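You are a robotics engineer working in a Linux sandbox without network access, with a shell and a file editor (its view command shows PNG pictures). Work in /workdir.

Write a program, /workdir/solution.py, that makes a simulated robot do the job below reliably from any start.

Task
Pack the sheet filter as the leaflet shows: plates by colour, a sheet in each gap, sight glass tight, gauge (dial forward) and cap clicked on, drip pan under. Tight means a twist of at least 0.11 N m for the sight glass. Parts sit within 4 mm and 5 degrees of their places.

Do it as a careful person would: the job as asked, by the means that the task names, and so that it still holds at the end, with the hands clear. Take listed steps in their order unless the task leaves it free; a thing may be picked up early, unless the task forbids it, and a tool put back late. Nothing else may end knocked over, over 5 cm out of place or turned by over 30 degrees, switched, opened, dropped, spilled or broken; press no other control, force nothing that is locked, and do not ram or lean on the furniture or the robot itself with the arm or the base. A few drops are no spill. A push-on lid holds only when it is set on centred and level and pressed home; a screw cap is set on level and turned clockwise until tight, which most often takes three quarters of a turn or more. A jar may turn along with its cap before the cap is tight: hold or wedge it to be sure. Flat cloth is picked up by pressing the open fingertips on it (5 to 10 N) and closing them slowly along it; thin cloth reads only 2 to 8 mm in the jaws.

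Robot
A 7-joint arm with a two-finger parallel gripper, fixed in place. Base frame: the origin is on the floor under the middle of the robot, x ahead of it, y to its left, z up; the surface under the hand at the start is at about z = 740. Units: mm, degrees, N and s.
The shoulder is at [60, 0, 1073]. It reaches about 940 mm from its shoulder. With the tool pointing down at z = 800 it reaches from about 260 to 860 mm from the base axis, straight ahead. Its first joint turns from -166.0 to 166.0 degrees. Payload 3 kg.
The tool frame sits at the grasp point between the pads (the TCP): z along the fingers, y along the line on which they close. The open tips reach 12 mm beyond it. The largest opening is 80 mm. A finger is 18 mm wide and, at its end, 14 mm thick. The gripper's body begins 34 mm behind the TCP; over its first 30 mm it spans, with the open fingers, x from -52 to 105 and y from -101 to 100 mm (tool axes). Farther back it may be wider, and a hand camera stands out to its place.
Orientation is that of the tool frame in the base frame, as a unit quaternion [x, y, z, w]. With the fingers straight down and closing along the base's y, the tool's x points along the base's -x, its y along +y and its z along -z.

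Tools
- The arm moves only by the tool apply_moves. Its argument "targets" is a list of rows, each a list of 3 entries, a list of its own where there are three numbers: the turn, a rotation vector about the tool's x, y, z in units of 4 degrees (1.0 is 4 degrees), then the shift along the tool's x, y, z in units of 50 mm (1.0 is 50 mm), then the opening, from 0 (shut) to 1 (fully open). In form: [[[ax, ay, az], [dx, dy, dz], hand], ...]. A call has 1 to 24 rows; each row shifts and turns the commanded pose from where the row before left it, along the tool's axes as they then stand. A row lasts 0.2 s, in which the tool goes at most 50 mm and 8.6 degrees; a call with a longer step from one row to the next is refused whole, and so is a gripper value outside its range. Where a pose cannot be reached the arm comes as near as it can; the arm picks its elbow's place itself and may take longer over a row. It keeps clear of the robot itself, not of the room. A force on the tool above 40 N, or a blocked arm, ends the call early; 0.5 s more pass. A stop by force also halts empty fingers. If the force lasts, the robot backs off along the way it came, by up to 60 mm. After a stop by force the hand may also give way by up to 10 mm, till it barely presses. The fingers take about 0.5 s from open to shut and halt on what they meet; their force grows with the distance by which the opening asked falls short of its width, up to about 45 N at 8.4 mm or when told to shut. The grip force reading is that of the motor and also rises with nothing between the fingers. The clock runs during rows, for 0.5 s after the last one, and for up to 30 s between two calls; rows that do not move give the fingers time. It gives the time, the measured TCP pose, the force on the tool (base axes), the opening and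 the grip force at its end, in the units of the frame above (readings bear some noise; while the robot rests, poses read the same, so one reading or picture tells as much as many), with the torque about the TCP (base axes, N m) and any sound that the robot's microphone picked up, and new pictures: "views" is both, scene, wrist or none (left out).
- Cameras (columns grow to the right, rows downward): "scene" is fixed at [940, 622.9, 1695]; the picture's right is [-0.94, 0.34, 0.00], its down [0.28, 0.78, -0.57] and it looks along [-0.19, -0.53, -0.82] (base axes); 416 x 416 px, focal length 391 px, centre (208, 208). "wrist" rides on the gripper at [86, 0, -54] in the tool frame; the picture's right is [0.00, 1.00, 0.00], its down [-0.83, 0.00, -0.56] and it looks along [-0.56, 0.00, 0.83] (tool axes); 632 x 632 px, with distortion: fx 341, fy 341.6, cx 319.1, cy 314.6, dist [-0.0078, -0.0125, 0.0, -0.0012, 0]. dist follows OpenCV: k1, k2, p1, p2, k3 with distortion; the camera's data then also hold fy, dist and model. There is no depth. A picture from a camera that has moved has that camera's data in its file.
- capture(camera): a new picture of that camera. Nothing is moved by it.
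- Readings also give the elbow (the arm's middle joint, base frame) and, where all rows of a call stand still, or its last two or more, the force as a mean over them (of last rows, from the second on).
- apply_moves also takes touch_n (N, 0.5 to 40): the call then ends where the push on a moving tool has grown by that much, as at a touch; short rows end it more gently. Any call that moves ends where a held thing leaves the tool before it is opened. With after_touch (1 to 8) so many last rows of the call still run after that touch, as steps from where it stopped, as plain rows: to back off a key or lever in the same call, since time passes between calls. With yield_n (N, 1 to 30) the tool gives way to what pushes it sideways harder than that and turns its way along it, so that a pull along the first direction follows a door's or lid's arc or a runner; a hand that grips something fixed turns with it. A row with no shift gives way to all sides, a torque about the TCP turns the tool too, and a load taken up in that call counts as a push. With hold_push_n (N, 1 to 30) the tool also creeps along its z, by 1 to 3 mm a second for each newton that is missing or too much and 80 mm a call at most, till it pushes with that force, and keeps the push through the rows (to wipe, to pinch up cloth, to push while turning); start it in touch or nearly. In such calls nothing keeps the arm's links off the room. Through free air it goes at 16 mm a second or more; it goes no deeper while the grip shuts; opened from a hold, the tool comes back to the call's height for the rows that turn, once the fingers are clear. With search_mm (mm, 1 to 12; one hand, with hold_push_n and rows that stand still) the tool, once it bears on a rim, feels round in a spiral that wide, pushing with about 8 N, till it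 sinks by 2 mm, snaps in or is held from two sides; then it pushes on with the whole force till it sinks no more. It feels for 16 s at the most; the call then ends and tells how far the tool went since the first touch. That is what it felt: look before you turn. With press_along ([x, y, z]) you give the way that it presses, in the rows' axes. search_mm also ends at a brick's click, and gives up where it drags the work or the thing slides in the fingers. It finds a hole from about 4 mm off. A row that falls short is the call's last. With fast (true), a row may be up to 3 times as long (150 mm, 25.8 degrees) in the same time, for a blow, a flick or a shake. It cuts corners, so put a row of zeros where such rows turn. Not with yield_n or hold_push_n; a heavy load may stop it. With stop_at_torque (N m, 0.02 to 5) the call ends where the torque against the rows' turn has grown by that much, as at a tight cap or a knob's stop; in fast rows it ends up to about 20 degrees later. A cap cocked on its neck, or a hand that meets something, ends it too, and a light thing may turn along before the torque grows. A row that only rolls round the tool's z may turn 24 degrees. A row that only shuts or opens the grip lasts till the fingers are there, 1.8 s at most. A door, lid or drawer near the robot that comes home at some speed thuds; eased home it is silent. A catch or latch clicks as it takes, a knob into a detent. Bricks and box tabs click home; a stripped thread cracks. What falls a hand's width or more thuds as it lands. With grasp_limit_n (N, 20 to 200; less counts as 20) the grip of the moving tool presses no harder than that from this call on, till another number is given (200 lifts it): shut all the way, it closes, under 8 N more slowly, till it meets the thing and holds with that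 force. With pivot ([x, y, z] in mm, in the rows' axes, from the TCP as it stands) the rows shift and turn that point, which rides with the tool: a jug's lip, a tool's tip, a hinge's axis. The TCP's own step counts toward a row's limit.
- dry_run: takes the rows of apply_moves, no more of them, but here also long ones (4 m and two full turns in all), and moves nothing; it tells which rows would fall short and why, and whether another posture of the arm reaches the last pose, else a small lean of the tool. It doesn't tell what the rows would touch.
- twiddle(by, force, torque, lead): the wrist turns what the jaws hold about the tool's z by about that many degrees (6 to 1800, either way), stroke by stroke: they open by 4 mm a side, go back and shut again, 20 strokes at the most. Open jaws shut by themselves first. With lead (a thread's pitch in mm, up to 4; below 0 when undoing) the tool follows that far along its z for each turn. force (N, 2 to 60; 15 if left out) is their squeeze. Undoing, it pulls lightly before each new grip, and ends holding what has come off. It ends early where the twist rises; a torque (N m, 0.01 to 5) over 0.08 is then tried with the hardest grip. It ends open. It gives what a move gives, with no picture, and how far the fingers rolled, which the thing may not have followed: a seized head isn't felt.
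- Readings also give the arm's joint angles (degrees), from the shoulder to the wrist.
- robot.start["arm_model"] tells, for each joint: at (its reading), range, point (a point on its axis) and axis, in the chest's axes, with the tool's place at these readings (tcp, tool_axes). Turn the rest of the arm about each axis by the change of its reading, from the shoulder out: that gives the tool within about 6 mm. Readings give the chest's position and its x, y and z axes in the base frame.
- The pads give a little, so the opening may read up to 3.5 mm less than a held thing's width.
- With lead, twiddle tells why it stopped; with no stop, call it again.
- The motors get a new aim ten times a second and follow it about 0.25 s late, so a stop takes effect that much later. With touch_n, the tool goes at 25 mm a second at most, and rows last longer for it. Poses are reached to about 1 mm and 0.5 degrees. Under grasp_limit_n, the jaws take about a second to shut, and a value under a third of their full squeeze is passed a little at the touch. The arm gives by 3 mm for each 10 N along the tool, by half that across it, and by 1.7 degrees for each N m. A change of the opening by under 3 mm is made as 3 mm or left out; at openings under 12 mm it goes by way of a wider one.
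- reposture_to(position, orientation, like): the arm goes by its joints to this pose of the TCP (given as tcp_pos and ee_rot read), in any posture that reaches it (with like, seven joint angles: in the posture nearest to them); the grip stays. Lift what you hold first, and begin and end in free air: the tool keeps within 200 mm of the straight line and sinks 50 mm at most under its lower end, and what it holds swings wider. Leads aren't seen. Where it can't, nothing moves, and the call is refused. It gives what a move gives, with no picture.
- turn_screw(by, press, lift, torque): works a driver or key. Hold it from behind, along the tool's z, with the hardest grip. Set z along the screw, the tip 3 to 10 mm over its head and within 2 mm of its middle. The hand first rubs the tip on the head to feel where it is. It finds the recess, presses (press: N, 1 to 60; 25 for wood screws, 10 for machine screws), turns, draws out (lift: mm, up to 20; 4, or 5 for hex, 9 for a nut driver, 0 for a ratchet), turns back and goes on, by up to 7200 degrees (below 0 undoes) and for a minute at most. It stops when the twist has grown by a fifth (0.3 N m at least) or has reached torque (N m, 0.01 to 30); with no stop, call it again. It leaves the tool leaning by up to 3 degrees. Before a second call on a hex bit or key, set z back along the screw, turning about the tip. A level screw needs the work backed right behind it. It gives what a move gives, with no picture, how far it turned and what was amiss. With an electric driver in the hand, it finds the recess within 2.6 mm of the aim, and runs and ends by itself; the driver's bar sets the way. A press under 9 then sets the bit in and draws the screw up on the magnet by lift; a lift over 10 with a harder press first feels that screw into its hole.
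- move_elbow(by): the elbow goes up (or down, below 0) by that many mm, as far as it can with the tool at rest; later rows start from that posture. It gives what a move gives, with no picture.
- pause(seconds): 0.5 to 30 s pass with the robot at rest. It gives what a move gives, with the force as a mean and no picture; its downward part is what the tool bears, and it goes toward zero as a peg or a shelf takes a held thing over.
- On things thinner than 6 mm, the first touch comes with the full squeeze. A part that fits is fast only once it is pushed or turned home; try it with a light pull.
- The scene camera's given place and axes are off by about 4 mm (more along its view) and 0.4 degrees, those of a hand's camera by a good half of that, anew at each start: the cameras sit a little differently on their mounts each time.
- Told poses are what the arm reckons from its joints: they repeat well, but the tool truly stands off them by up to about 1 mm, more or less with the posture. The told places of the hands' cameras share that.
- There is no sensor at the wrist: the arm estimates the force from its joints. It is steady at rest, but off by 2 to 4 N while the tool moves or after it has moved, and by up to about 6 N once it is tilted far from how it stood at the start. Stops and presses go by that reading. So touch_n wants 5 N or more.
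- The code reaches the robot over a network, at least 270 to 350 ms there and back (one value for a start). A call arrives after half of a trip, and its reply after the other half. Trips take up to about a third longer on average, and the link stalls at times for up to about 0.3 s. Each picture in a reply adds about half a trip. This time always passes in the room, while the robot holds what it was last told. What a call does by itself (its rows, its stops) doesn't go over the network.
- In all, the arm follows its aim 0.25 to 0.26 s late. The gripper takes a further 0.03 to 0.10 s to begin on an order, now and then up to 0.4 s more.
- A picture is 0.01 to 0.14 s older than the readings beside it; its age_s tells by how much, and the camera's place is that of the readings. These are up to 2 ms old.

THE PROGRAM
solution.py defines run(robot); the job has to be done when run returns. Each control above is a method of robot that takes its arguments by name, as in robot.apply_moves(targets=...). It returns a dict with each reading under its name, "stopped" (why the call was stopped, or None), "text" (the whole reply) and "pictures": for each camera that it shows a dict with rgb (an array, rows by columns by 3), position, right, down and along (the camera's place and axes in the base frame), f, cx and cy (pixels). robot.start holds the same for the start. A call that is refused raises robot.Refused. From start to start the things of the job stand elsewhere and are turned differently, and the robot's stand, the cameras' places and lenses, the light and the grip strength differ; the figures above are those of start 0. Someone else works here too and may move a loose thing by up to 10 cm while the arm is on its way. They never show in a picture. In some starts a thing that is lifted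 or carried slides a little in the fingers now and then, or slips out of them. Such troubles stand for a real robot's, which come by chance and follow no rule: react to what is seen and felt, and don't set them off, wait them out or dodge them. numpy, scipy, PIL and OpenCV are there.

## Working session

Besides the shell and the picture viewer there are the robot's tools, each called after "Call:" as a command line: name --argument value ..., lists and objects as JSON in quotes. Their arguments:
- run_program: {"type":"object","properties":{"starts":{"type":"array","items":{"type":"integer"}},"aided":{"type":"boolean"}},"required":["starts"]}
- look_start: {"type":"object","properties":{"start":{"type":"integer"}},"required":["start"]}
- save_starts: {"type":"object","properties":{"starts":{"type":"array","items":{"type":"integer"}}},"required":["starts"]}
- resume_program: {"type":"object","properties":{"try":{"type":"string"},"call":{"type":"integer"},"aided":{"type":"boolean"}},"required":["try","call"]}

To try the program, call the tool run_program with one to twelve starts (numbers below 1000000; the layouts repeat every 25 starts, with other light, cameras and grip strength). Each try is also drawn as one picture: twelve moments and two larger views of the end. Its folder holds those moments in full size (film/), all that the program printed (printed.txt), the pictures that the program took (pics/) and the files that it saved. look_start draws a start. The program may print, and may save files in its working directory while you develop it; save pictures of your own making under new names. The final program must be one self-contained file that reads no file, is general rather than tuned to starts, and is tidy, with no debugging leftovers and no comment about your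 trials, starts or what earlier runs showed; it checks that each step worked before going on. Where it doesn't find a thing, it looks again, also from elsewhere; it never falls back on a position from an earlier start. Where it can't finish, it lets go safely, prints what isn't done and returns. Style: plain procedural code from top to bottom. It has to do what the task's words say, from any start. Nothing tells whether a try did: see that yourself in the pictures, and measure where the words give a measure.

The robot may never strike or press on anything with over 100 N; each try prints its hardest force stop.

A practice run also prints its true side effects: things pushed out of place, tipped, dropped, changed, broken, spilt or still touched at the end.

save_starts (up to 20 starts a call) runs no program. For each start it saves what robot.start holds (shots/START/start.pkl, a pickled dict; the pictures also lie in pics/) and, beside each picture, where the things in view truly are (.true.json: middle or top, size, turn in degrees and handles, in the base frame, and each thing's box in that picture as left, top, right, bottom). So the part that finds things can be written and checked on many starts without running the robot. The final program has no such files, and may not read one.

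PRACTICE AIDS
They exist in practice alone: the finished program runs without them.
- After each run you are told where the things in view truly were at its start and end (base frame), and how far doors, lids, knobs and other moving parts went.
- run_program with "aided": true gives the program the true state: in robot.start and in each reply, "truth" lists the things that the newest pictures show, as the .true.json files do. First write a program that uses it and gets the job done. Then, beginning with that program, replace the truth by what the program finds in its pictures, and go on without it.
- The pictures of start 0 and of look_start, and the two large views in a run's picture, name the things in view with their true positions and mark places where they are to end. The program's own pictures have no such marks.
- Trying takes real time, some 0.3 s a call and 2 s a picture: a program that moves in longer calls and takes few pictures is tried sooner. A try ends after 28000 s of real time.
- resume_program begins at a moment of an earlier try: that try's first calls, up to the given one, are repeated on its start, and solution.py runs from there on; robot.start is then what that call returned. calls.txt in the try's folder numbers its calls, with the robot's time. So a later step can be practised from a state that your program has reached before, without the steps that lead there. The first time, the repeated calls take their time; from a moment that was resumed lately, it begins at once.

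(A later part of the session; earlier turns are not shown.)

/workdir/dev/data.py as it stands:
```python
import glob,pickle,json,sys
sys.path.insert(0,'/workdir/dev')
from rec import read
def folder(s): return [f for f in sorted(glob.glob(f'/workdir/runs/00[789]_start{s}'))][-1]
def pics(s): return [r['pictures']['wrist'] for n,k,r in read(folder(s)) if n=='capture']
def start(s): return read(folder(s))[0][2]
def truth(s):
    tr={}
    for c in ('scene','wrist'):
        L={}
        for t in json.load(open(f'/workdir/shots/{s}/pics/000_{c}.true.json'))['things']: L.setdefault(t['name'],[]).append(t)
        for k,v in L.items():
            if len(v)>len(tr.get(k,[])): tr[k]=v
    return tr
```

```bash
cd /workdir/dev; cat src/f_fitting.py src/g_search.py src/h_survey.py
```

```text
# ---------------------------------------------------------------- fitting models to pictures

def sample(image, pixels):
    spots = pixels.reshape(len(pixels), -1, 2).astype(np.float32)
    values = [cv2.remap(image, spots[k:k + 30000], None, cv2.INTER_LINEAR, borderMode=cv2.BORDER_REPLICATE)
              for k in range(0, len(spots), 30000)]
    return np.concatenate(values).reshape(pixels.shape[:-1] + image.shape[2:])


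def hidden(shape, T, points, eye):
    """Which points the thing hides from the eye."""
    points, eye = carry(inverse(T), points), carry(inverse(T), eye)
    covered = np.zeros(len(points), bool)
    sight = unit(points - eye)
    near = np.flatnonzero(np.linalg.norm(np.cross(shape["middle"] - eye, sight), axis=1) < shape["radius"])
    for faces in shape["faces"] if len(near) else ():
        here = points[near] @ faces[:, :3].T + faces[:, 3] + 0.3
        there = faces[:, :3] @ eye + faces[:, 3] + 0.3
        share = here / (here - there + 1e-12)
        enters = np.where(here > there, share, 0).max(1)
        leaves = np.where(here < there, share, 1).min(1)
        covered[near] |= np.maximum(enters, 0) < np.minimum(leaves, 1)
    return covered


def in_sight(view, points, things):
    pixels = project(view, points)
    seen = ((pixels > 5) & (pixels < view["size"] - 6)).all(1) & (carry(inverse(view["eye"]), points)[:, 2] > 15)
    for shape, T in [*view["blind"], *things]:
        seen[seen] = ~hidden(shape, T, points[seen], view["eye"][:3, 3])
    return seen


def outline(view, shape, T, others):
    """Points and directions of the thing's edges that the picture should show."""
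    sight = unit(carry(inverse(T), view["eye"][:3, 3]) - shape["at"])
    f1, f2 = (sight * shape["n1"]).sum(1), (sight * shape["n2"]).sum(1)
    sharp = (shape["n1"] * shape["n2"]).sum(1) < 0.9
    picked = np.flatnonzero((f1 * f2 < 0) | (sharp & (np.minimum(f1, f2) > 0.12)))
    picked = picked[in_sight(view, carry(T, shape["at"][picked]), [(shape, T), *others])]
    return carry(T, shape["at"][picked]), shape["along"][picked] @ T[:3, :3].T


def find_edges(view, points, along, reach):
    """For each point: the way to the nearest edge in pixels, its weight, and pixels gained per mm of shift."""
    pixels = project(view, points)
    tangent = unit(project(view, points + along) - pixels)
    normal = tangent[:, ::-1] * (1, -1)
    steps = np.arange(-reach - 1.5, reach + 1.51, 0.5)
    line = pixels[:, None] + steps[:, None] * normal[:, None]
    profile = sum(sample(view["image"], line + s * tangent[:, None]) for s in (-1.5, 0, 1.5)) / 3
    slope = np.linalg.norm(profile[:, 2:] - profile[:, :-2], axis=2)
    left, middle, right, steps = slope[:, :-2], slope[:, 1:-1], slope[:, 2:], steps[2:-2]
    merit = np.where((middle >= left) & (middle > right), np.sqrt(middle) * np.exp(-(steps / reach) ** 2), 0)
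    best = np.arange(len(pixels)), merit.argmax(1)
    a, b, c = left[best], middle[best], right[best]
    offset = steps[best[1]] + 0.25 * np.clip((a - c) / np.minimum(a - 2 * b + c, -1e-6), -2, 2)
    weight = np.where(merit[best] > 0, np.clip((b - 2.5) / 10, 0, 1), 0)
    gain = np.stack([((project(view, points + 0.1 * e) - pixels) * normal).sum(1) * 10 for e in np.eye(3)], 1)
    return offset, weight, gain


def refine(views, shape, T, others, play, reaches=(6, 4, 3, 2, 2), axes=np.eye(3), camera_play=(0,) * 6):
    """Fits a pose to the pictures. Gives it, and the share of its edges that were found in place.

    play tells how far the thing may shift along and turn about the given axes, camera_play the same
    for the camera on its mount."""
    scale = np.r_[play, camera_play] * np.tile(np.repeat([1, np.pi / 180], 3), 2)
    total, share = np.zeros(12), 0.0
    for reach in reaches:
        middle, rows = carry(T, shape["middle"]), []
        for view in views:
            points, along = outline(view, shape, T, others)
            if len(points):
                offset, weight, gain = find_edges(view, points, along, reach)
                eye = view["eye"]
                rows.append(np.c_[gain @ axes, np.cross(points - middle, gain) @ axes, -gain @ eye[:3, :3],
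                                  -np.cross(points - eye[:3, 3], gain) @ eye[:3, :3], offset, weight])
        if sum(map(len, rows)) < 12:
            return T, 0.0
        rows = np.vstack(rows)
        rates, offset, weight, step = rows[:, :12] * scale, rows[:, 12], rows[:, 13], np.zeros(12)
        for _ in range(5):
            trust = weight / (1 + ((offset - rates @ step) / (0.3 * reach)) ** 2)
            step = np.linalg.solve(rates.T * trust @ rates + 4 * np.eye(12), rates.T * trust @ offset - 4 * total)
        share = (weight * (np.abs(offset - rates @ step) < 1.2)).mean()
        total, step = total + step, step * scale
        swing = Rotation.from_rotvec(axes @ step[3:6]).as_matrix()
        T = pose(middle + axes @ step[:3], swing) @ pose(-middle) @ T
        for view in views:
            view["eye"] = view["eye"] @ pose(step[6:9], Rotation.from_rotvec(step[9:]).as_matrix())
    return T, share


# ---------------------------------------------------------------- searching pictures

def ramp(values, low, high):
    return np.clip((values - low) / (high - low), 0, 1)


def colour_maps(image):
    """How much each pixel looks like each colour. Hues and brightness are counted from those of the table's wood."""
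    r, g, b = np.moveaxis(np.log(image + 3), 2, 0)
    wood = (np.abs(g - r + 0.35) < 0.25) & (np.abs(b - g + 0.35) < 0.27) & (r > 4.1)
    wood[len(image) * 2 // 3:] = False
    green, blue, light = [tone - (np.median(tone[wood]) if wood.mean() > 0.05 else usual)
                          for tone, usual in ((g - r, -0.28), (b - g, -0.33), (g, 4.9))]
    maps = dict(green=ramp(green, 0.26, 0.38) * ramp(blue, 0.42, 0.3),
                red=ramp(green, -0.03, -0.18) * ramp(blue - green, 0.25, 0.4),
                blue=ramp(blue, 0.36, 0.48) * ramp(green, 0.25, 0.4),
                grey=ramp(green + blue, 0.1, 0.28) * ramp(green, 0.45, 0.33) * ramp(light, -1.2, -0.7)
                * ramp(blue, -0.06, 0.04),
                yellow=ramp(green - blue, 0.15, 0.35) * ramp(light, -0.1, 0.2),
                brass=ramp(green - blue, 0.12, 0.35),
                pale=ramp(green, -0.02, 0.07) * ramp(green - blue, 0.0, 0.1) * ramp(light, -0.4, -0.1),
                brown=ramp(green, 0.0, -0.15) * ramp(light, -0.2, -0.6))
    maps["wood"] = 1 - np.maximum.reduce([maps[c] for c in ("green", "blue", "grey", "pale")])
    maps["white"] = maps["grey"] * ramp(light, -0.45, -0.1)
    maps["black"] = (ramp(light - 0.45 * maps["grey"], -0.55, -0.9)
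                     * (1 - np.maximum.reduce([maps[c] for c in ("green", "red", "blue")])))
    return np.array([maps[colour] for colour in COLOURS], np.float32)


def edge_maps(image):
    """For twelve directions, how clearly an edge runs that way at or near each pixel."""
    dy, dx = np.gradient(image, axis=(0, 1))
    c, s = (dx * dx - dy * dy).sum(2), (2 * dx * dy).sum(2)
    square = np.hypot(c, s) + 1e-6
    strength = ramp(np.sqrt(square), 2.5, 9)
    agreement = [-(c * np.cos(t) + s * np.sin(t)) / square for t in np.arange(12) * np.pi / 6]
    return np.array([cv2.blur(cv2.dilate(np.float32(strength * ramp(a, 0.6, 0.93)), np.ones((3, 3))), (3, 3))
                     for a in agreement])


def prepare(view, things):
    """Adds to a view what a search needs: its maps, and which pixels show neither the hand nor a known thing."""
    if "colours" not in view:
        view.update(colours=colour_maps(view["image"]), edges=edge_maps(view["image"]))
    free = view["free"] = np.zeros((view["size"],) * 2, np.uint8)
    free[1:-1, 1:-1] = 1
    for shape, T in [*view["blind"], *things]:
        for _, corners in shape["solids"]:
            pixels = project(view, carry(T, np.vstack(corners[:, None] + corners) / 2))
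            cv2.fillConvexPoly(free, cv2.convexHull(pixels.astype(np.int32)), 0)


def read_maps(view, maps, layer, pixels, counted):
    """The mean of the maps' values at the counted pixels that are free, and the share of them that is free."""
    column, row = np.moveaxis(np.clip(pixels + 0.5, 0, view["size"] - 1).astype(int), -1, 0)
    free = counted & (view["free"][row, column] > 0)
    return (view[maps][layer, row, column] * free).sum(1) / (free.sum(1) + 0.1), free.sum(1) / (counted.sum(1) + 0.1)


def agreed(values, weights):
    """A mean over views that is high only if none of them speaks against it, and enough of them show the thing."""
    total = np.sum(weights, 0)
    mean = np.exp((np.log(np.add(values, 0.1)) * weights).sum(0) / (total + 1e-6)) - 0.1
    return mean * ramp(total / min(len(weights), 2), 0.1, 0.7)


def rate_poses(views, shape, axes, places, rough=False):
    """How well colours and edges in the pictures agree with the thing, turned by axes, at each of the places."""
    values, weights = [], []
    picked = np.linspace(0, len(shape["spots"]) - 1, 40 if rough else 150).astype(int)
    spots, normals = shape["spots"][picked] @ axes.T, shape["normals"][picked] @ axes.T
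    colours = shape["colours"][picked]
    beside = colours == COLOURS.index("wood")
    at, along, n1, n2 = [shape[key][:700] @ axes.T for key in ("at", "along", "n1", "n2")]
    for view in views:
        sight = unit(view["eye"][:3, 3] - places - axes @ shape["middle"])
        pixels, facing = project(view, places[:, None] + spots), sight @ normals.T > 0.15
        value, weight = read_maps(view, "colours", colours, pixels, facing & ~beside)
        if beside.any():
            bare, share = read_maps(view, "colours", colours, pixels, facing & beside)
            value *= 1 - (1 - bare) * ramp(share, 0, 0.3)
        if not rough:
            f1, f2 = sight @ n1.T, sight @ n2.T
            shown = (f1 * f2 < 0) | (((n1 * n2).sum(1) < 0.9) & (np.minimum(f1, f2) > 0.12))
            some = np.flatnonzero(shown.mean(0) > 0.15)[:90]
            pixels = project(view, places[:, None] + at[some])
            run = project(view, places[:, None] + at[some] + along[some]) - pixels
            layer = np.round(np.arctan2(run[..., 1], run[..., 0]) * 12 / np.pi).astype(int) % 12
            value *= 0.3 + 0.7 * read_maps(view, "edges", layer, pixels, shown[:, some])[0]
        values.append(value)
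        weights.append(weight)
    return agreed(values, weights)


def colour_share(views, shape, T, others):
    """How much of the thing's surface in sight has the right colour."""
    points, normals, values, weights = carry(T, shape["spots"]), shape["normals"] @ T[:3, :3].T, [], []
    own = shape["colours"] != COLOURS.index("wood")
    for view in views:
        if "colours" not in view:
            prepare(view, [])
        facing = (unit(view["eye"][:3, 3] - points) * normals).sum(1) > 0.15
        facing &= ~hidden(shape, T, points, view["eye"][:3, 3])
        seen = facing & in_sight(view, points, others)
        column, row = np.round(project(view, points[seen])).astype(int).T
        values.append(view["colours"][shape["colours"][seen], row, column].sum() / (seen.sum() + 0.1))
        weights.append((seen & own).sum() / ((facing & own).sum() + 0.1))
    return agreed(values, weights)


def propose(views, shape, centre, reach, others, count):
    """The likeliest poses of a thing that lies in one of its rests, turned any way, within reach of a point."""
    for view in views:
        prepare(view, [(other, T) for other, T in others if "holder" not in other])
    step = np.clip(shape["radius"] / 14, 5, 14)
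    grid = np.mgrid[-reach:reach:step, -reach:reach:step, :1].reshape(3, -1).T
    grid = grid[np.linalg.norm(grid, axis=1) < reach] + (centre[0], centre[1], TABLE)
    probes = np.mgrid[-1:2, -1:2, :1].reshape(3, -1).T * shape["radius"] * 0.3
    found = []
    for rest, span in shape["rests"]:
        middle = carry(rest, shape["middle"])
        pixels = [project(view, grid[:, None] + middle[2] * Z + probes) for view in views]
        tint = agreed(*zip(*[read_maps(view, "colours", shape["colours"][0], at, np.ones(at.shape[:2], bool))
                             for view, at in zip(views, pixels)]))
        likely = grid[np.argsort(-tint)[:min(2500, (tint > 0.05).sum())]]
        for yaw in np.arange(0, span, np.degrees(1.5 * step / shape["radius"])) if len(likely) else ():
            T = flat(0, 0, 0, yaw) @ pose(-middle * (1, 1, 0)) @ rest
            places = likely[np.argsort(-rate_poses(views, shape, T[:3, :3], likely + T[:3, 3], rough=True))[:120]]
            rating = rate_poses(views, shape, T[:3, :3], places + T[:3, 3])
            found += [(rating[k], pose(places[k]) @ T) for k in np.argsort(-rating)[:count]]
    kept = []
    for rating, T in sorted(found, key=lambda pair: -pair[0]):
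        marks = carry(T, shape["at"][:12])
        if len(kept) < count and all(np.linalg.norm(marks - other, axis=1).max() > 2.5 * step for _, other in kept):
            kept.append((T, marks))
    return [T for T, _ in kept]


def fit(views, shape, T, others, play=None):
    """Refines a pose. Gives how well the thing then fits the pictures, and the pose."""
    reaches = (10, 7, 4, 3, 2) if shape["radius"] > 120 else (7, 5, 3, 2, 2)
    T, share = refine(views, shape, T, others, play or shape["play"], reaches)
    return share * colour_share(views, shape, T, others), T


def search(views, shape, centre, reach, others, count=10):
    """How well the thing fits the pictures at the best of its likely poses, and that pose."""
    found = [fit(views, shape, T, others) for T in propose(views, shape, centre, reach, others, count)]
    step = np.clip(shape["radius"] / 16, 2.5, 9)
    for hops in ([s * shape["pitch"] * X for s in (-1, 1) if "pitch" in shape], step * np.array(ways_round(60))):
        rating, T = max(found, key=lambda pair: pair[0], default=(0.0, None))
        found += [fit(views, shape, pose(flat(0, 0, 0, yaw_of(T))[:3, :3] @ hop) @ T, others)
                  for hop in hops if rating > 0.1]
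    return max(found, key=lambda pair: pair[0], default=(0.0, None))


# ---------------------------------------------------------------- finding the things

def others_than(job, *names):
    return [thing for name, thing in job["things"].items() if name not in names]


def middle_of(job, name):
    shape, T = job["things"][name]
    return carry(T, shape["middle"])


def on_filter(job, x, y, z, yaw=0):
    return job["things"]["filter"][1] @ flat(x, y, z, yaw)


def look_round(job, target, distances, bearings, pitch=65):
    return [look_at(job, target, distances, bearing, pitch) for bearing in bearings]


def calibrate(job, views, T, reaches):
    """Fits the filter's pose together with the hand camera's seat on its mount."""
    T, _ = refine(views, FILTER, T, others_than(job, "filter"), FILTER["play"], reaches,
                  camera_play=(3, 3, 5, 0.4, 0.4, 0.4))
    job["correction"] = inverse(views[0]["told"]) @ views[0]["eye"]
    job["things"]["filter"] = FILTER, T


def find_filter(job):
    """Sweeps the table from high up, then looks at the filter from three sides. Gives all the pictures."""
    views, foot = [], job["arm"]["point"][0] * (1, 1, 0) + TABLE * Z
    for bearings in ((30, 0, -30), (-60, 60), (90, -90), (45, 15, -15, -45)):
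        views += [look_at(job, foot + 600 * turn(Z, bearing)[:, 0], (500, 560), pitch=68) for bearing in bearings]
        rating, T = search(views, FILTER, foot + 400 * X, 750, [])
        if rating < 0.12:
            continue
        views += look_round(job, carry(T, 80 * Z), (330, 380, 430), (0, -75, 75))
        calibrate(job, views, search(views[-3:], FILTER, T[:3, 3], 60, [])[1], (12, 8, 6, 4, 3, 2, 2))
        rating, T = max((fit(views[-3:], FILTER, on_filter(job, 0, 0, 0, yaw), []) for yaw in (0, 180)),
                        key=lambda pair: pair[0])
        note(job, "filter", rating, T)
        if rating > 0.3:
            calibrate(job, views, T, (4, 3, 2, 2))
            return views
    raise Trouble("the filter is not to be seen")


def find(job, name, shape, views, centre, reach):
    """Searches the pictures for a thing. If it isn't in them, looks again from elsewhere and searches more widely."""
    others, close = others_than(job, name), (230, 280, 350, 430, 480)
    rating, T = search(views, shape, centre, reach, others)
    for attempt in range(3):
        note(job, name, rating, T)
        if rating > 0.33:
            break
        if attempt == 0:
            fresh = look_round(job, centre if rating < 0.15 else carry(T, shape["middle"]), close, (-60, 0, 60), 75)
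        else:
            reach += 150
            fresh = [view for way in ways_round(120) for view in look_round(
                job, centre + 0.4 * reach * turn(Z, 60 * attempt) @ way, close[2:], (-30, 30))]
        rating, T = max([(rating, T), search(fresh, shape, centre, reach, others, 16)], key=lambda pair: pair[0])
    if rating < 0.25:
        job["things"].pop(name, None)
        raise Trouble(f"the {name} is not to be seen")
    job["things"][name] = shape, T


def find_row(job, row, names, views, centre):
    """Finds a holder with its flat things, which are taken to face the same way as the filter."""
    find(job, names[0], row, views, centre, 450)
    T = job["things"][names[0]][1]
    for name, (shape, place) in zip(names, row["parts"]):
        flipped = angle_between(T[:3, 0], on_filter(job, 0, 0, 0)[:3, 0]) > 90
        job["things"][name] = shape, T @ place @ flat(0, 0, 0, 180 * flipped)


def survey(job):
    """Finds the filter, what stands round it and the parts. The hand stays high until the tall things are known."""
    views = find_filter(job)
    inlet_side, outlet_side = on_filter(job, -250, 0, 40)[:3, 3], on_filter(job, 320, 0, 0)[:3, 3]
    views += look_round(job, inlet_side, (430, 480), (0,)) + look_round(job, outlet_side, (450, 500), (0, -50, 50))
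    find(job, "leaflet", LEAFLET, views[-7:], middle_of(job, "filter"), 550)
    find_row(job, PLATE_ROW, ["plate holder"] + PLATES, views[-7:], inlet_side)
    find_row(job, SHEET_ROW, ["sheet holder"] + SHEETS, views[-7:], inlet_side)
    find(job, "drip pan", PAN, views[-7:], outlet_side, 450)
    find(job, "stave rack", RACK, views[-3:], outlet_side, 380)
    job["floor"] = TABLE + 100

    views = views[-7:] + [look_at(job, on_filter(job, x, 0, 110)[:3, 3], (200, 240, 290), bearing, pitch)
                          for x, bearing, pitch in ((60, 60, 45), (0, 0, 80), (-60, -60, 45))]
    calibrate(job, views, on_filter(job, 0, 0, 0), (4, 3, 2, 2))
    note(job, "filter", *fit(views, FILTER, on_filter(job, 0, 0, 0), others_than(job, "filter")))
    views = views[4:7] + look_round(job, outlet_side, (280, 330, 380), (-60, 0, 60), 70)
    for name, shape in (("gauge", GAUGE), ("sight glass", GLASS), ("board", BOARD)):
        find(job, name, shape, views, outlet_side, 230)
    rating, T = search(views, CAP, outlet_side, 230, others_than(job))
    note(job, "cap", rating, T)
    if rating > 0.2:
        job["things"]["cap"] = CAP, T
    job["floor"] = TABLE
```

```bash
cd /workdir/dev; cat src/i_grips.py src/j_handling.py
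```

```text
# ---------------------------------------------------------------- choosing grips

def drawn_back(tools, distance=50):
    return tools @ pose(-distance * Z)


def rate_grips(job, name, T, grips, placing):
    """For each family of grips that the arm can make on a thing at a pose: the least cost, and the grip."""
    shape, best = job["things"][name][0], {}
    tools = T @ np.array([grip["pose"] for grip in grips])
    tilt = np.degrees(np.arccos(np.clip(-tools[:, 2, 2], -1, 1)))
    openings = np.array([grip["thickness"] + shape["release"] if placing else grip["opening"] for grip in grips])
    paths = np.stack([tools, drawn_back(tools, 25), drawn_back(tools), raised(tools, shape["lift"])], 1)
    for opening in np.unique(openings[tilt < 70]):
        some = np.flatnonzero((openings == opening) & (tilt < 70))
        for k, cost in zip(some, rate_paths(job, paths[some], opening, skip=(name,))[:, -1]):
            family, cost = grips[k]["family"] or id(grips[k]), cost + 0.6 * tilt[k] + grips[k]["cost"] / 2
            if cost < best.get(family, (np.inf,))[0]:
                best[family] = cost, grips[k]
    return best


def link(taking, placing):
    """The cheapest way to take a thing and place it without changing the hold: cost, first grip and second grip."""
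    return min(((taking[family][0] + placing[family][0], taking[family][1], placing[family][1])
                for family in taking if family in placing), key=lambda way: way[0], default=(np.inf, None, None))


def free_stands(job, name):
    """Poses in which a thing can be set down on bare table between the other things, within easy reach."""
    shape, others = job["things"][name][0], others_than(job, name)
    hull = ConvexHull([T[:2, 3] for _, T in others]).equations
    spots = carry(on_filter(job, 0, 0, 0), np.mgrid[-500:500:15, -400:400:15, 5:6].reshape(3, -1).T)
    spots = spots[(spots[:, :2] @ hull[:, :2].T + hull[:, 2] < 25).all(1)]
    room = np.minimum(distance_to(others, spots), distance_to(others, spots + 80 * Z))
    reach = np.linalg.norm((spots - job["arm"]["point"][0])[:, :2], axis=1)
    merit = room - 0.15 * np.abs(reach - 560) - 0.05 * np.linalg.norm(spots - middle_of(job, name), axis=1)
    chosen = []
    for k in np.argsort(-merit):
        if room[k] > shape["radius"] and len(chosen) < 4 and all(np.linalg.norm(spots[k] - c) > 90 for c in chosen):
            chosen.append(spots[k])
    return [flat(*spot[:2], TABLE, yaw) @ pose(-carry(rest, shape["middle"]) * (1, 1, 0)) @ rest
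            for spot in chosen for rest, span in shape["stands"] for yaw in range(0, span, 60)]


def plan_move(job, name, goal, most_lean):
    """The next move of a thing towards its goal: the grips to take it and to place it, and where it is placed.

    Where one hold won't do, the thing is first set down on the table, twice at the most."""
    shape, T = job["things"][name]
    here = rate_grips(job, name, T, shape["grips"], False)
    there = rate_grips(job, name, goal, [grip for grip in shape["grips"] if grip["lean"] <= most_lean], True)
    ways = [(*link(here, there), goal)]
    if ways[0][0] > 150 and here and there:
        stands = free_stands(job, name)
        rated = [rate_grips(job, name, stand, shape["grips"], False) for stand in stands]
        last = [link(grips, there)[0] for grips in rated]
        for stand, grips, finish in zip(stands, rated, last):
            cost, take, place = link(here, grips)
            finish = min(finish, *(link(grips, other)[0] + rest + 40 for other, rest in zip(rated, last)))
            ways.append((cost + finish + 40, take, place, stand))
    cost, take, place, target = min(ways, key=lambda way: way[0])
    log(job, f"plan {name}: direct {ways[0][0]:.0f} best {cost:.0f} of {len(ways)} here {len(here)} there {len(there)}")
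    if np.isinf(cost):
        raise Trouble(f"there is no way to hold the {name}")
    return take, place, target


# ---------------------------------------------------------------- taking and placing

def confirm(job, name, views, play, least):
    """Whether the pictures show a thing about where it is thought to be. If so, its pose is brought up to date."""
    shape, T = job["things"][name]
    seen, share = refine(views, shape, T, others_than(job, name), play, (10, 7, 4, 3, 2))
    note(job, f"confirm{len(views)} {name} moved {np.round(apart(seen, T), 1)} colour {colour_share(views, shape, seen, others_than(job, name)):.2f}", share, seen)
    keep(job, "confirm", views[-1], name, seen, T)
    if share > least:
        job["things"][name] = shape, seen
    return share > least


def locate(job, name):
    """Looks at a thing from two sides. If it isn't where it was, searches for it."""
    shape, T = job["things"][name]
    centre = middle_of(job, name)
    set_opening(job, 80)
    views = look_round(job, centre, 3 * shape["radius"] * np.array([1, 1.25, 1.6]) + 60 * (shape["radius"] < 70), (-45, 45))
    if not confirm(job, name, views, shape["play"], 0.5):
        find(job, name, shape, views + [look_at(job, centre, (330, 400), pitch=80)], centre, 150)


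def close_in(job, name, grip):
    """Brings the open fingers round a thing, after a last look at it from close by. Gives the thing's pose."""
    shape, T = job["things"][name]
    set_opening(job, grip["opening"])
    travel(job, drawn_back(T @ grip["pose"]))
    if not confirm(job, name, [take_picture(job)], (3, 3, 0, 0, 0, 3), 0.4):
        raise Trouble(f"the {name} is not where it was")
    seen = job["things"][name][1]
    slide(job, drawn_back(seen @ grip["pose"], 30))
    if feel_to(job, seen @ grip["pose"]) > 2.5:
        raise Trouble(f"something is in the fingers' way to the {name}")
    return seen


def take_hold(job, name, grip):
    T = close_in(job, name, grip)
    set_opening(job, 0)
    if not has_hold(job, grip["thickness"]):
        set_opening(job, grip["opening"])
        raise Trouble(f"the fingers missed the {name}")
    job["held"] = dict(name=name, shape=job["things"].pop(name)[0], pose=inverse(grip["pose"]),
                       thickness=grip["thickness"], origin=T)


def check_hold(job):
    if not has_hold(job, job["held"]["thickness"]):
        raise Trouble(f"the {job['held']['name']} slipped out of the fingers")


def carrying(job, goal, height=0):
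    """The tool pose that brings the held thing to a pose, or to a height above it."""
    return raised(goal @ inverse(job["held"]["pose"]), height)


def look_in_hand(job):
    """Sees how the thing sits between the fingers, in case it has slid."""
    check_hold(job)
    view, held = take_picture(job), job["held"]
    T, share = refine([view], held["shape"], view["tool"] @ held["pose"], list(job["things"].values()),
                      (0.4, 0.1, 0.4, 0.1, 0.8, 0.1), (16, 10, 6, 4, 3), view["tool"][:3, :3])
    change = inverse(view["tool"]) @ T @ inverse(held["pose"])
    log(job, f"in hand {held['name']} {share:.2f} {change[:3, 3].round(1)} {rotation_vector(change[:3, :3]).round(1)}")
    keep(job, "hand", view, held["name"], T, view["tool"] @ held["pose"])
    if share > 0.3:
        held["pose"] = inverse(view["tool"]) @ T


def release(job):
    """Opens the fingers a little and draws the hand back."""
    held, job["held"] = job["held"], None
    job["things"][held["name"]] = held["shape"], tool_pose(job) @ held["pose"]
    set_opening(job, held["thickness"] + held["shape"]["release"])
    slide(job, drawn_back(job["aim"]), 15)


def set_down(job, goal, nudges=((0, 0),), slack=4.0):
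    """Lowers the held thing to a pose. If it meets something on the way, lifts it and tries again a little aside."""
    for x, y in nudges:
        look_in_hand(job)
        aim, lift = goal @ flat(x, y, 0), job["held"]["shape"]["lift"]
        slide(job, carrying(job, aim, lift))
        slide(job, carrying(job, aim, lift - 22))
        left = feel_to(job, carrying(job, aim, -1.5))
        check_hold(job)
        log(job, f"set down left {left:.1f}")
        if left < slack:
            return
        slide(job, carrying(job, aim, lift))
    raise Trouble(f"the {job['held']['name']} doesn't go down")


def let_go(job):
    """Frees the hand after trouble. A thing that is still held is put back where it came from."""
    held = job["held"]
    if held and has_hold(job, held["thickness"]):
        try:
            slide(job, raised(job["aim"], 25))
            travel(job, carrying(job, held["origin"], held["shape"]["lift"]))
            set_down(job, held["origin"], ((0, 0), (1, 0), (-1, 0)))
        except Trouble:
            feel_to(job, raised(job["aim"], TABLE + 15 - job["aim"][2, 3]))
    if held:
        release(job)
    else:
        slide(job, drawn_back(job["aim"], 30), 15)


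def move(job, name, goal, finish, most_lean):
    """Takes a thing and carries it to its goal, or to a stand on the way there. Tells whether it was the goal."""
    take, place, target = plan_move(job, name, goal, most_lean)
    take_hold(job, name, take)
    lift = job["held"]["shape"]["lift"]
    slide(job, raised(job["aim"], lift), 20)
    check_hold(job)
    job["held"].update(pose=inverse(place["pose"]), origin=job["held"]["origin"] @ take["pose"] @ inverse(place["pose"]))
    travel(job, carrying(job, target, lift))
    (finish if target is goal else set_down)(job, target)
    release(job)
    return target is goal


def misplacement(job, name, goal):
    """How far a thing's middle is from its place, and by what angle it is turned; round things may face any way."""
    shape, T = job["things"][name]
    angle = angle_between(T[:3, 2], goal[:3, 2]) if shape is GLASS or shape is CAP else apart(T, goal)[1]
    return np.linalg.norm(middle_of(job, name) - carry(goal, shape["middle"])), angle


def in_place(job, name, goal):
    distance, angle = misplacement(job, name, goal)
    log(job, f"off {distance:.1f} {angle:.1f}")
    return distance < 3.2 and angle < 4


def bring(job, name, goal, finish, most_lean=180):
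    """Gets a thing to its place, beginning anew from wherever it is seen after anything goes wrong."""
    reason = f"the {name} is not seen in its place"
    for _ in range(7):
        try:
            if (move(job, name, goal, finish, most_lean)
                    and confirm(job, name, [take_picture(job)], (0.6, 0.6, 0.6, 0.6, 0.6, 2), 0.4)
                    and in_place(job, name, goal)):
                return
        except Trouble as trouble:
            log(job, "TROUBLE", trouble)
            reason = str(trouble)
            let_go(job)
        locate(job, name)
        if in_place(job, name, goal):
            return
    raise Trouble(reason)
```

```bash
cd /workdir/dev; cat src/k_steps.py src/z_dev.py; cat ../solution.py; cat sm.py lg.sh ov.py
```

```text
# ---------------------------------------------------------------- the steps

def slot_in(job, goal):
    set_down(job, goal, ((0, 0), (0.9, 0), (-0.9, 0), (0, 2), (0, -2)))


def press(job, rows, force, **options):
    """Pushes the held thing straight down with a steady force."""
    send(job, rest_rows(job, rows), hold_push_n=force, press_along=(-job["aim"][2, :3]).tolist(), **options)
    job["aim"] = tool_pose(job)
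    check_hold(job)
    return "snap" in str(job["reply"].get("heard"))


def height_over(job, goal):
    return (tool_pose(job) @ job["held"]["pose"])[2, 3] - goal[2, 3]


def click_on(job, goal):
    """Presses the held thing home till it clicks, or till it holds against a light pull."""
    for x, y in ((0, 0), (1.5, 0), (-1.5, 0), (0, 1.5), (0, -1.5)):
        look_in_hand(job)
        above = carrying(job, goal @ flat(x, y, 0), job["held"]["shape"]["lift"])
        slide(job, above)
        slide(job, carrying(job, goal @ flat(x, y, 0), 15), 15)
        if press(job, 20, 28, search_mm=4):
            return
        log(job, f"no snap at {height_over(job, goal):.1f}")
        if height_over(job, goal) < 7:
            clicked = press(job, 10, 30)
            press(job, 8, 1)
            if clicked or slide(job, raised(job["aim"], 8), 4, touch_n=6) and height_over(job, goal) < 2.5:
                return
        slide(job, above)
    raise Trouble(f"the {job['held']['name']} doesn't click on")


def screw_on(job, goal):
    """Sets the sight glass on its stud and turns it clockwise till it is down and tight."""
    for x, y in ((0, 0), (1.5, 0), (-1.5, 0), (0, 1.5), (0, -1.5)):
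        look_in_hand(job)
        above = carrying(job, goal @ flat(x, y, 0), job["held"]["shape"]["lift"])
        slide(job, above)
        slide(job, carrying(job, goal @ flat(x, y, 0), 16), 15)
        feel_to(job, carrying(job, goal @ flat(x, y, 0), 4), 7)
        log(job, f"glass touches at {height_over(job, goal):.1f}")
        if height_over(job, goal) > 8:
            press(job, 12, 9, search_mm=4)
        if height_over(job, goal) < 8:
            break
        slide(job, above)
    else:
        raise Trouble("the sight glass doesn't go onto its stud")
    stops = 0
    for _ in range(6):
        job["reply"] = job["robot"].twiddle(by=720, force=20, torque=0.25, lead=1.6)
        job["aim"], job["hand"] = tool_pose(job), width(job) / 80
        stops = stops + 1 if "torque" in str(job["reply"]["stopped"]) else 0
        if stops == 2:
            job["tight"] = True
            return
    release(job)
    raise Trouble("the sight glass doesn't come tight")


def plan_stroke(job, travelled):
    """The grip, or the push on the knob, that takes the pan furthest along its way under the filter."""
    start, best = job["things"]["drip pan"][1], (-np.inf, None, None)
    stops = np.linspace(travelled, PAN_HOME, int(abs(PAN_HOME - travelled) / 5) + 2)
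    poses = np.array([start] + [on_filter(job, 0, y, 1.5) for y in stops])
    for opening in {grip["opening"] for grip in PAN["grips"] + PAN_PUSHES}:
        grips = [grip for grip in PAN["grips"] + PAN_PUSHES if grip["opening"] == opening]
        tools = poses @ np.array([grip["pose"] for grip in grips])[:, None]
        along = rate_paths(job, np.concatenate([drawn_back(tools[:, :1]), tools], 1), opening, ("drip pan",), 3)[:, 2:]
        for grip, path, costs in zip(grips, tools[:, 1:], along):
            count = np.isfinite(costs).sum()
            merit = stops[count - 1] - 0.1 * (costs[count - 1] + grip["cost"]) + 15 * (count == len(stops))
            if count > 1 and merit > best[0]:
                best = merit, grip, stops[count - 1]
    if best[1] is None:
        raise Trouble("there is no room to move the drip pan on")
    return best[1:]


def slide_pan_under(job):
    """Sets the pan down in front of the filter and moves it in, changing the hold as often as the room demands."""
    name, home, reason = "drip pan", on_filter(job, 0, PAN_HOME, 0), "the drip pan doesn't go under"
    for _ in range(14):
        locate(job, name)
        distance, angle = misplacement(job, name, home)
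        if distance < 3 and angle < 3.5:
            return
        local = inverse(on_filter(job, 0, 0, 0)) @ job["things"][name][1]
        if abs(local[0, 3]) > 15 or abs(yaw_of(local)) > 10 or local[1, 3] > 0:
            bring(job, name, on_filter(job, 0, PAN_ENTRY, 0), set_down)
            continue
        try:
            grip, end = plan_stroke(job, local[1, 3])
            log(job, f"stroke {local[1, 3]:.0f} to {end:.0f} grip {grip['pose'][:3, 3].round()} lean {grip['lean']}")
            if grip["opening"]:
                take_hold(job, name, grip)
                slide(job, carrying(job, on_filter(job, 0, local[1, 3], 1.5)), 5)
                feel_to(job, carrying(job, on_filter(job, 0, end, 1.5)))
                slide(job, raised(job["aim"], -1.5))
                release(job)
            else:
                close_in(job, name, grip)
                feel_to(job, on_filter(job, 0, end + PUSH_GAP, 0) @ grip["pose"])
                job["things"][name] = PAN, tool_pose(job) @ inverse(grip["pose"]) @ flat(0, -PUSH_GAP, 0)
                slide(job, drawn_back(pose(-5 * home[:3, 1]) @ job["aim"]), 15)
        except Trouble as trouble:
            log(job, "TROUBLE", trouble)
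            reason = str(trouble)
            if job["held"]:
                release(job)
            let_go(job)
    raise Trouble(reason)


def fit_part(job, name):
    """One step of the leaflet."""
    if name in PLATES:
        bring(job, name, on_filter(job, PLATE_SLOTS[PLATES.index(name)], 0, 40), slot_in)
    elif name in SHEETS:
        bring(job, name, on_filter(job, SHEET_SLOTS[SHEETS.index(name)], 0, 40), slot_in)
    elif name == "gauge":
        locate(job, name)
        bring(job, name, on_filter(job, -114, 0, 116.5), click_on)
    elif name == "sight glass":
        locate(job, name)
        bring(job, name, on_filter(job, 114, -1.8, 112), screw_on, most_lean=0)
    elif name == "cap":
        job["things"].setdefault(name, (CAP, job["things"]["board"][1] @ flat(0, 70, 7)))
        locate(job, name)
        bring(job, name, on_filter(job, 114, -1.8, 177.5), click_on)
    else:
        slide_pan_under(job)


def run(robot):
    start = robot.start
    job = dict(robot=robot, reply=start, arm=make_arm(start), things={}, floor=TABLE + 265, held=None, hand=1.0,
               correction=np.eye(4))
    job["aim"] = tool_pose(job)
    job["mount"] = inverse(job["aim"]) @ make_view(start["pictures"]["wrist"])["told"]
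    left = PLATES + SHEETS + ["gauge", "sight glass", "cap", "drip pan"]
    try:
        survey(job)
        while left:
            fit_part(job, left[0])
            left.pop(0)
        print("The filter is packed.")
    except (Trouble, robot.Refused) as trouble:
        print(f"Stopped: {trouble}. Not done: {', '.join(left)}.")


def note(job, name, rating, T):  # DEV
    if T is not None:
        F = job["things"]["filter"][1] if "filter" in job["things"] and name != "filter" else np.eye(4)
        L = inverse(F) @ T
        log(job, f"{name} {rating:.2f} {L[:3, 3].round(1)} yaw {yaw_of(L):.1f} tilt {angle_between(L[:3, 2], Z):.1f}")
    else:
        log(job, name + " none")


def log(job, *text):
    print(*text, file=job["robot"].txt, flush=True)


def keep(job, tag, view, name, *poses):
    import pickle
    with open("kept.pkl", "ab") as f:
        pickle.dump((tag, job["robot"].n, name, poses, {k: v[1] for k, v in job["things"].items()}), f)
import sys,os,glob,pickle,time; sys.path.insert(0,'/workdir/dev')
import main
from rec import Rec
SEED=True
real=main.survey
def survey(job):
    s=os.getcwd().split('start')[-1].split('_')[0]; f=f'/workdir/dev/surveys/{s}.pkl'
    if SEED and os.path.exists(f):
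        import ov
        th,job['correction']=pickle.load(open(f,'rb')); job['things']={k:(ov.SH[k],T) for k,T in th.items()}; job['floor']=740
    else: real(job)
    for g in (f,'survey.pkl'): pickle.dump(({k:v[1] for k,v in job['things'].items()},job['correction']),open(g,'wb'))
main.survey=survey
def run(robot):
    t=time.time(); main.run(Rec(robot)); print(round(time.time()-t))
"""short summary of runs: only the notable lines"""
import sys,re,glob,numpy as np
for path in sorted(glob.glob(f'/workdir/runs/{sys.argv[1]}*')):
    out=[]; cur=''
    for l in open(path+'/log.txt'):
        l=l.strip('\n')
        if l.startswith('  ['):
            if 'heard' in l and 'snap' not in l: out.append('HEARD '+cur+' '+l[l.index('heard'):][:40])
            if 'stopped' in l and not re.search('changed by as much|sank and bears|twist at the wrist',l): out.append('STOP '+cur+l[:8]+l[l.index('stopped'):][:110])
            continue
        n=[float(x) for x in re.findall(r'-?\d+\.?\d*(?:e[-+]\d+)?',re.sub(r'sheet \d|confirm\d','',l))]
        if l.startswith('plan'):
            cur=l[5:l.index(':')].replace(' plate','')
            if ' of 1 ' not in l: out.append(l)
        elif l.startswith('confirm'):
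            if n[3]<0.55 or n[0]>3: out.append(f"{l[7:l.index(' moved')]} mv{n[0]} col{n[2]} sh{n[3]}")
        elif l.startswith('in hand'):
            if n[0]<0.5 or max(map(abs,n[1:4]))>2.5 or max(map(abs,n[4:]))>2: out.append('hand '+cur+' '+' '.join('%g'%x for x in n))
        elif l.startswith('set down'):
            if n[0]>3: out.append(cur+' '+l)
        elif l.startswith('off'):
            if n[0]>2.5 or n[1]>3: out.append(cur+' '+l)
        elif l.startswith('glass touches'):
            if not 3<n[0]<7.5: out.append(l)
        elif l.startswith('stroke'): out.append(re.sub(r'\.|  ','',l))
        elif l.startswith(('TROUBLE','no snap','   refused')): out.append(l[:140])
        elif n and ' [' in l and n[0]<0.4: out.append(l[:l.index(' [')])
    print('##',path.split('/')[-1],'; '.join(out)[:int(sys.argv[2]) if len(sys.argv)>2 else 1500])
#!/bin/bash
# lg.sh run [from-pattern]
grep -v '^  \[' runs/$1/log.txt | sed -E 's/  +/ /g; s/\[ /[/g; s/ \]/]/g; s/ plate//; s/-0\.0?([] ])/0\1/g; s/\.0?([] ])/\1/g; s/ tilt 0.0$//; s/confirm/c/; s/ moved / /; s/colour /col/' | sed -n "/${2:-.}/,\$p" | cut -c1-190
import sys; sys.path.insert(0,'/workdir/dev')
from dbg import *
SH={'filter':FILTER,'leaflet':LEAFLET,'plate holder':PLATE_ROW['parts'][0][0],'sheet holder':SHEET_ROW['parts'][0][0],'drip pan':PAN,'stave rack':RACK,'gauge':GAUGE,'sight glass':GLASS,'board':BOARD,'cap':CAP,**{n:(RED if 'red' in n else BLUE) for n in PLATES},**{n:SHEET for n in SHEETS}}
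def load(path):
    th,c=pickle.load(open(path+'/survey.pkl','rb')); return {k:(SH[k],T) for k,T in th.items()},c
if __name__=='__main__':
    ims=[]
    for a in sys.argv[1:]:
        path,ks=a.split(':'); th,c=load('runs/'+path); V=run_views('runs/'+path,c)
        for k in ks.split(','): ims.append(label(draw(V[int(k)],list(th.values())),a))
    grid(ims,3,'view/a.png')
```

```bash
cd /workdir; cat dev/dbg.py dev/rec.py; ls runs | tail -12; ls runs/019_start5 runs/019_start5/film; dev/lg.sh 019_start5 "plan sheet 3" | head -120
```

```text
import sys; sys.path.insert(0,'/workdir/dev')
from main import *
from data import *
def views_of(s,corr=np.eye(4)):
    st=start(s); tool=pose(st['tcp_pos'],Rotation.from_quat(st['ee_rot']).as_matrix()); mount=inverse(tool)@make_view(st['pictures']['wrist'])['told']
    out=[]
    for p in pics(s):
        v=make_view(p,corr); v['tool']=v['told']@inverse(mount); v['blind']=[(finger_shape(80),v['tool'])]; v['rgb']=p['rgb']; out.append(v)
    return out
def draw(v,items,s=1,crop=None,colour=(0,255,0)):
    im=v['rgb'] if 'rgb' in v else np.clip(v['image'],0,255).astype(np.uint8)
    im=cv2.resize(np.ascontiguousarray(im[:,:,::-1]),None,fx=s,fy=s,interpolation=cv2.INTER_CUBIC); al=[]
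    for it in items:
        P,_=outline(v,*it,[i for i in items if i is not it]); uv=project(v,P); al.append(uv)
        for u in (uv+.5)*s-.5: cv2.circle(im,tuple((u*16).astype(int)),12 if s>1.5 else 6,colour,-1,cv2.LINE_AA,4)
    if crop is not None:
        c=((project(v,np.array(crop[0],float))+.5)*s).astype(int); h=crop[1]//2
        im=cv2.getRectSubPix(im,(2*h,2*h),(float(c[0]),float(c[1])))
    return im
def grid(ims,cols,out):
    ims=list(ims)
    while len(ims)%cols: ims.append(ims[0]*0)
    cv2.imwrite(out,np.vstack([np.hstack(ims[i:i+cols]) for i in range(0,len(ims),cols)]))
def label(im,t): cv2.putText(im,str(t),(3,16),0,.55,(0,255,255),2); return im
def run_views(path,corr=np.eye(4)):
    L=read(path); st=L[0][2]; tool=pose(st['tcp_pos'],Rotation.from_quat(st['ee_rot']).as_matrix()); mount=inverse(tool)@make_view(st['pictures']['wrist'])['told']
    out=[]; w=80
    for i,(n,k,r) in enumerate(L):
        if isinstance(r,dict) and 'grip_width' in r: w=r['grip_width']
        if n=='capture' and k['camera']=='wrist':
            p=r['pictures']['wrist']; v=make_view(p,corr); v['tool']=v['told']@inverse(mount); v['blind']=[(finger_shape(w),v['tool'])]; v['rgb']=p['rgb']; v['call']=i; out.append(v)
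    return out
import pickle,time
class Rec:
    def __init__(s,robot):
        s.r=robot; s.start=robot.start; s.Refused=robot.Refused; s.n=0; s.f=open('log.pkl','wb'); pickle.dump(('start',{},robot.start),s.f); s.t0=time.time(); s.txt=open('log.txt','w')
    def __getattr__(s,name):
        def call(**kw):
            try: r=getattr(s.r,name)(**kw)
            except s.Refused as e:
                print('   refused',name,e,file=s.txt,flush=True); pickle.dump((name,kw,str(e)),s.f); raise
            s.n+=1; pickle.dump((name,kw,r),s.f); s.f.flush()
            if name!='capture':
                extra=[l for l in r['text'].split('\n') if not l.startswith(('t:','tcp_pos','ee_rot','ft_force','wrist_torque','grip_width','grasp_force','joint a','elbow','chest','joints allow'))]
                print(f"  [{s.n}] {r.get('t')} {name[:5]} n{len(kw.get('targets',[]))}",{k:v for k,v in kw.items() if k not in('targets','position','orientation','like')} or '',r.get('tcp_pos'),'F',r.get('ft_force'),'w',r.get('grip_width'),r.get('grasp_force'),'q',[round(x) for x in r.get('joint angles',[])],*extra,file=s.txt,flush=True)
            else: print(f"  [{s.n}] capture {kw['camera']}",file=s.txt,flush=True)
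            return r
        return call
def read(path):
    out=[]
    with open(path+'/log.pkl','rb') as f:
        while True:
            try: out.append(pickle.load(f))
            except EOFError: return out
016_start24
017_start11
017_start2
017_start23
017_start9
018_start4
019_start0
019_start1
019_start14
019_start3
019_start5
019_start9
runs/019_start5:
calls.txt
film
film.png
kept.pkl
log.pkl
log.txt
pics
printed.txt
solution.py
survey.pkl

runs/019_start5/film:
00_0s.png
01_44s.png
02_113s.png
03_167s.png
04_233s.png
05_324s.png
06_507s.png
07_698s.png
08_920s.png
09_1077s.png
10_1260s.png
11_1401s.png
plan sheet 3: direct 38 best 38 of 1 here 46 there 44
c1 sheet 3 [0.2 0] col0.91 1.00 [-192.4 -158.8 10] yaw 10
in hand sheet 3 0.52 [0.4 0 0] [0 -0.5 0]
set down left 92.2
in hand sheet 3 0.58 [-0.1 0 0.5] [0 0 0]
set down left 91.7
in hand sheet 3 0.78 [0.1 0 0.3] [0 -0.2 0]
set down left 6.4
in hand sheet 3 0.91 [0.1 0 0.2] [0 -0.3 0]
set down left 8.6
in hand sheet 3 0.80 [-0.2 0 0.5] [0 0.1 0]
set down left 93.1
TROUBLE the sheet 3 doesn't go down
in hand sheet 3 0.79 [0 0 0.3] [0 -0.2 0]
set down left 0.0
c2 sheet 3 [2.4 0.3] col0.94 0.68 [-192.9 -161.2 14.2] yaw 10.6 tilt 0.3
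off 252.9 10.6
plan sheet 3: direct 39 best 39 of 1 here 46 there 44
c1 sheet 3 [1.7 0.1] col0.91 0.79 [-191.5 -162.1 14.2] yaw 10.5 tilt 0.3
in hand sheet 3 0.93 [1.2 0 -0.1] [0 -1.1 0]
set down left 94.2
in hand sheet 3 0.94 [0.1 0 0.2] [0 -0.2 0]
set down left 92.9
in hand sheet 3 0.94 [0.1 0 0] [0 0 0]
set down left 8.6
in hand sheet 3 0.52 [-0.3 0 0.4] [0 0.1 0]
set down left 11.9
in hand sheet 3 0.57 [0 0 0.4] [0 0 0]
set down left 95.7
TROUBLE the sheet 3 doesn't go down
in hand sheet 3 0.61 [0 0 0.3] [0 -0.1 0]
set down left 0.0
c2 sheet 3 [2.8 1.7] col0.90 0.52 [-189.8 -164.3 17.1] yaw 8.5 tilt 0.6
off 252.4 8.6
plan sheet 3: direct 38 best 38 of 1 here 50 there 44
c1 sheet 3 [2.5 1.2] col0.91 0.42 [-190.5 -161.8 17.1] yaw 7.3 tilt 0.6
in hand sheet 3 0.44 [0.3 0 0.1] [0 -0.4 0]
set down left 8.7
in hand sheet 3 0.35 [-0.2 -0.2 0.3] [-0.1 0.2 -0.1]
set down left 99.0
in hand sheet 3 0.54 [0.2 -0.2 0.3] [-0.1 -0.2 -0.1]
set down left 99.3
in hand sheet 3 0.48 [0 0 0.1] [0 -0.1 0]
set down left 98.6
in hand sheet 3 0.62 [-0.2 0 0.1] [0 0.3 -0.1]
set down left 99.2
TROUBLE the sheet 3 doesn't go down
in hand sheet 3 0.44 [0.3 0 -0.2] [0 -0.3 0]
set down left 28.3
in hand sheet 3 0.43 [0 0.1 0.1] [0.1 0 0.1]
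set down left 27.3
in hand sheet 3 0.49 [0.3 0.1 0.1] [0 -0.3 0.1]
set down left 3.6
c2 sheet 3 [0.4 0.4] col0.90 0.54 [-190.6 -161 19.4] yaw 6.7 tilt 1.0
off 251.1 6.8
plan sheet 3: direct 40 best 40 of 1 here 52 there 44
c1 sheet 3 [0.9 0.6] col0.91 0.90 [-191.4 -160.4 19.4] yaw 7.3 tilt 1.0
in hand sheet 3 0.46 [0.4 0.1 -0.2] [0 -0.4 0]
set down left 102.2
in hand sheet 3 0.44 [0 0.1 -0.1] [0 -0.2 0]
set down left 102.6
in hand sheet 3 0.43 [-0.2 0 -0.1] [0 0 0]
set down left 102.5
in hand sheet 3 0.46 [-0.5 0 0.3] [0 0.4 0]
set down left 101.7
in hand sheet 3 0.43 [0.1 0 -0.2] [0 -0.2 0]
set down left 102.2
TROUBLE the sheet 3 doesn't go down
in hand sheet 3 0.43 [-0.4 0 0.2] [0 0.2 0]
set down left 28.4
in hand sheet 3 0.48 [0.6 -0.1 0] [0 -0.4 0]
set down left 4.7
in hand sheet 3 0.43 [0 0.1 0.1] [0 -0.1 0.1]
set down left 28.4
c2 sheet 3 [2.8 0.3] col0.86 0.44 [-191.3 -157.6 46.3] yaw 7.5 tilt 1.1
sheet 3 0.88 [-191.6 -158.7 10] yaw 7.8
off 250.6 7.8
plan sheet 3: direct 38 best 38 of 1 here 50 there 44
c1 sheet 3 [0.1 0] col0.91 1.00 [-191.5 -158.7 10] yaw 7.8
in hand sheet 3 0.95 [0.3 0.1 0.1] [0 -0.1 0]
set down left 1.9
c1 sheet 3 [0.4 0.4] col0.91 0.98 [-0.1 0.1 40.3] yaw -0.1 tilt 0.5
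off 0.4 0.5
plan sheet 4: direct 38 best 38 of 1 here 44 there 44
c1 sheet 4 [1 2.1] col0.91 0.73 [-229.3 -164.4 10] yaw 7.9
in hand sheet 4 0.98 [0.5 0.1 -0.1] [0 -0.2 0]
set down left 0.0
c1 sheet 4 [0.2 0.1] col0.91 0.98 [25.9 -0.7 39.9] yaw -0.2 tilt 0.2
off 0.7 0.3
plan sheet 5: direct 32 best 32 of 1 here 36 there 48
c1 sheet 5 [1.6 1.8] col0.91 0.81 [-266.8 -170.3 10] yaw 8.2
in hand sheet 5 0.97 [1.3 0.1 -0.5] [0 -0.9 0]
set down left 88.3
in hand sheet 5 0.97 [-0.1 0 0.4] [0 0.1 0]
set down left 0.0
c1 sheet 5 [0.2 0.3] col0.91 0.96 [52.4 0.3 40.8] yaw 0 tilt 0.6
off 0.9 0.6
c2 gauge [4.3 4.6] col0.92 0.73 [372.9 -105.8 12.2] yaw -5 tilt 0.2
plan gauge: direct 57 best 57 of 1 here 40 there 108
c1 gauge [1.3 0.2] col0.76 0.64 [371.6 -105.7 12.2] yaw -4.8 tilt 0.2
in hand gauge 0.10 [0.1 0 0.4] [0 0 0]
no snap at 27.8
in hand gauge 0.13 [0.1 0 0.2] [0 0.1 0]
no snap at 23.9
in hand gauge 0.12 [0.2 0 0.5] [0 0 0]
no snap at 21.5
in hand gauge 0.14 [0.2 0 0.4] [0 0.1 0]
no snap at 4.0
in hand gauge 0.15 [0 0 0] [0 0 0]
no snap at -0.3
TROUBLE the gauge doesn't click on
in hand gauge 0.14 [-0.2 0 -0.3] [0 -0.1 0]
set down left 1.4
c2 gauge [6.4 6.3] col0.61 0.29 [371 -105.3 5.8] yaw -4.8 tilt 6.3
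gauge 0.12 [443.5 -117.7 5.6] yaw 5.8 tilt 66.5
gauge 0.40 [429.8 -110.4 23.2] yaw -4.1 tilt 62.1
off 533.1 62.2
plan gauge: direct 129 best 129 of 1 here 3 there 108
c1 gauge [1 0.1] col0.75 0.48 [430.6 -111 23.2] yaw -4 tilt 62.1
in hand gauge 0.12 [0.4 0 0.4] [0 0.3 0]
```

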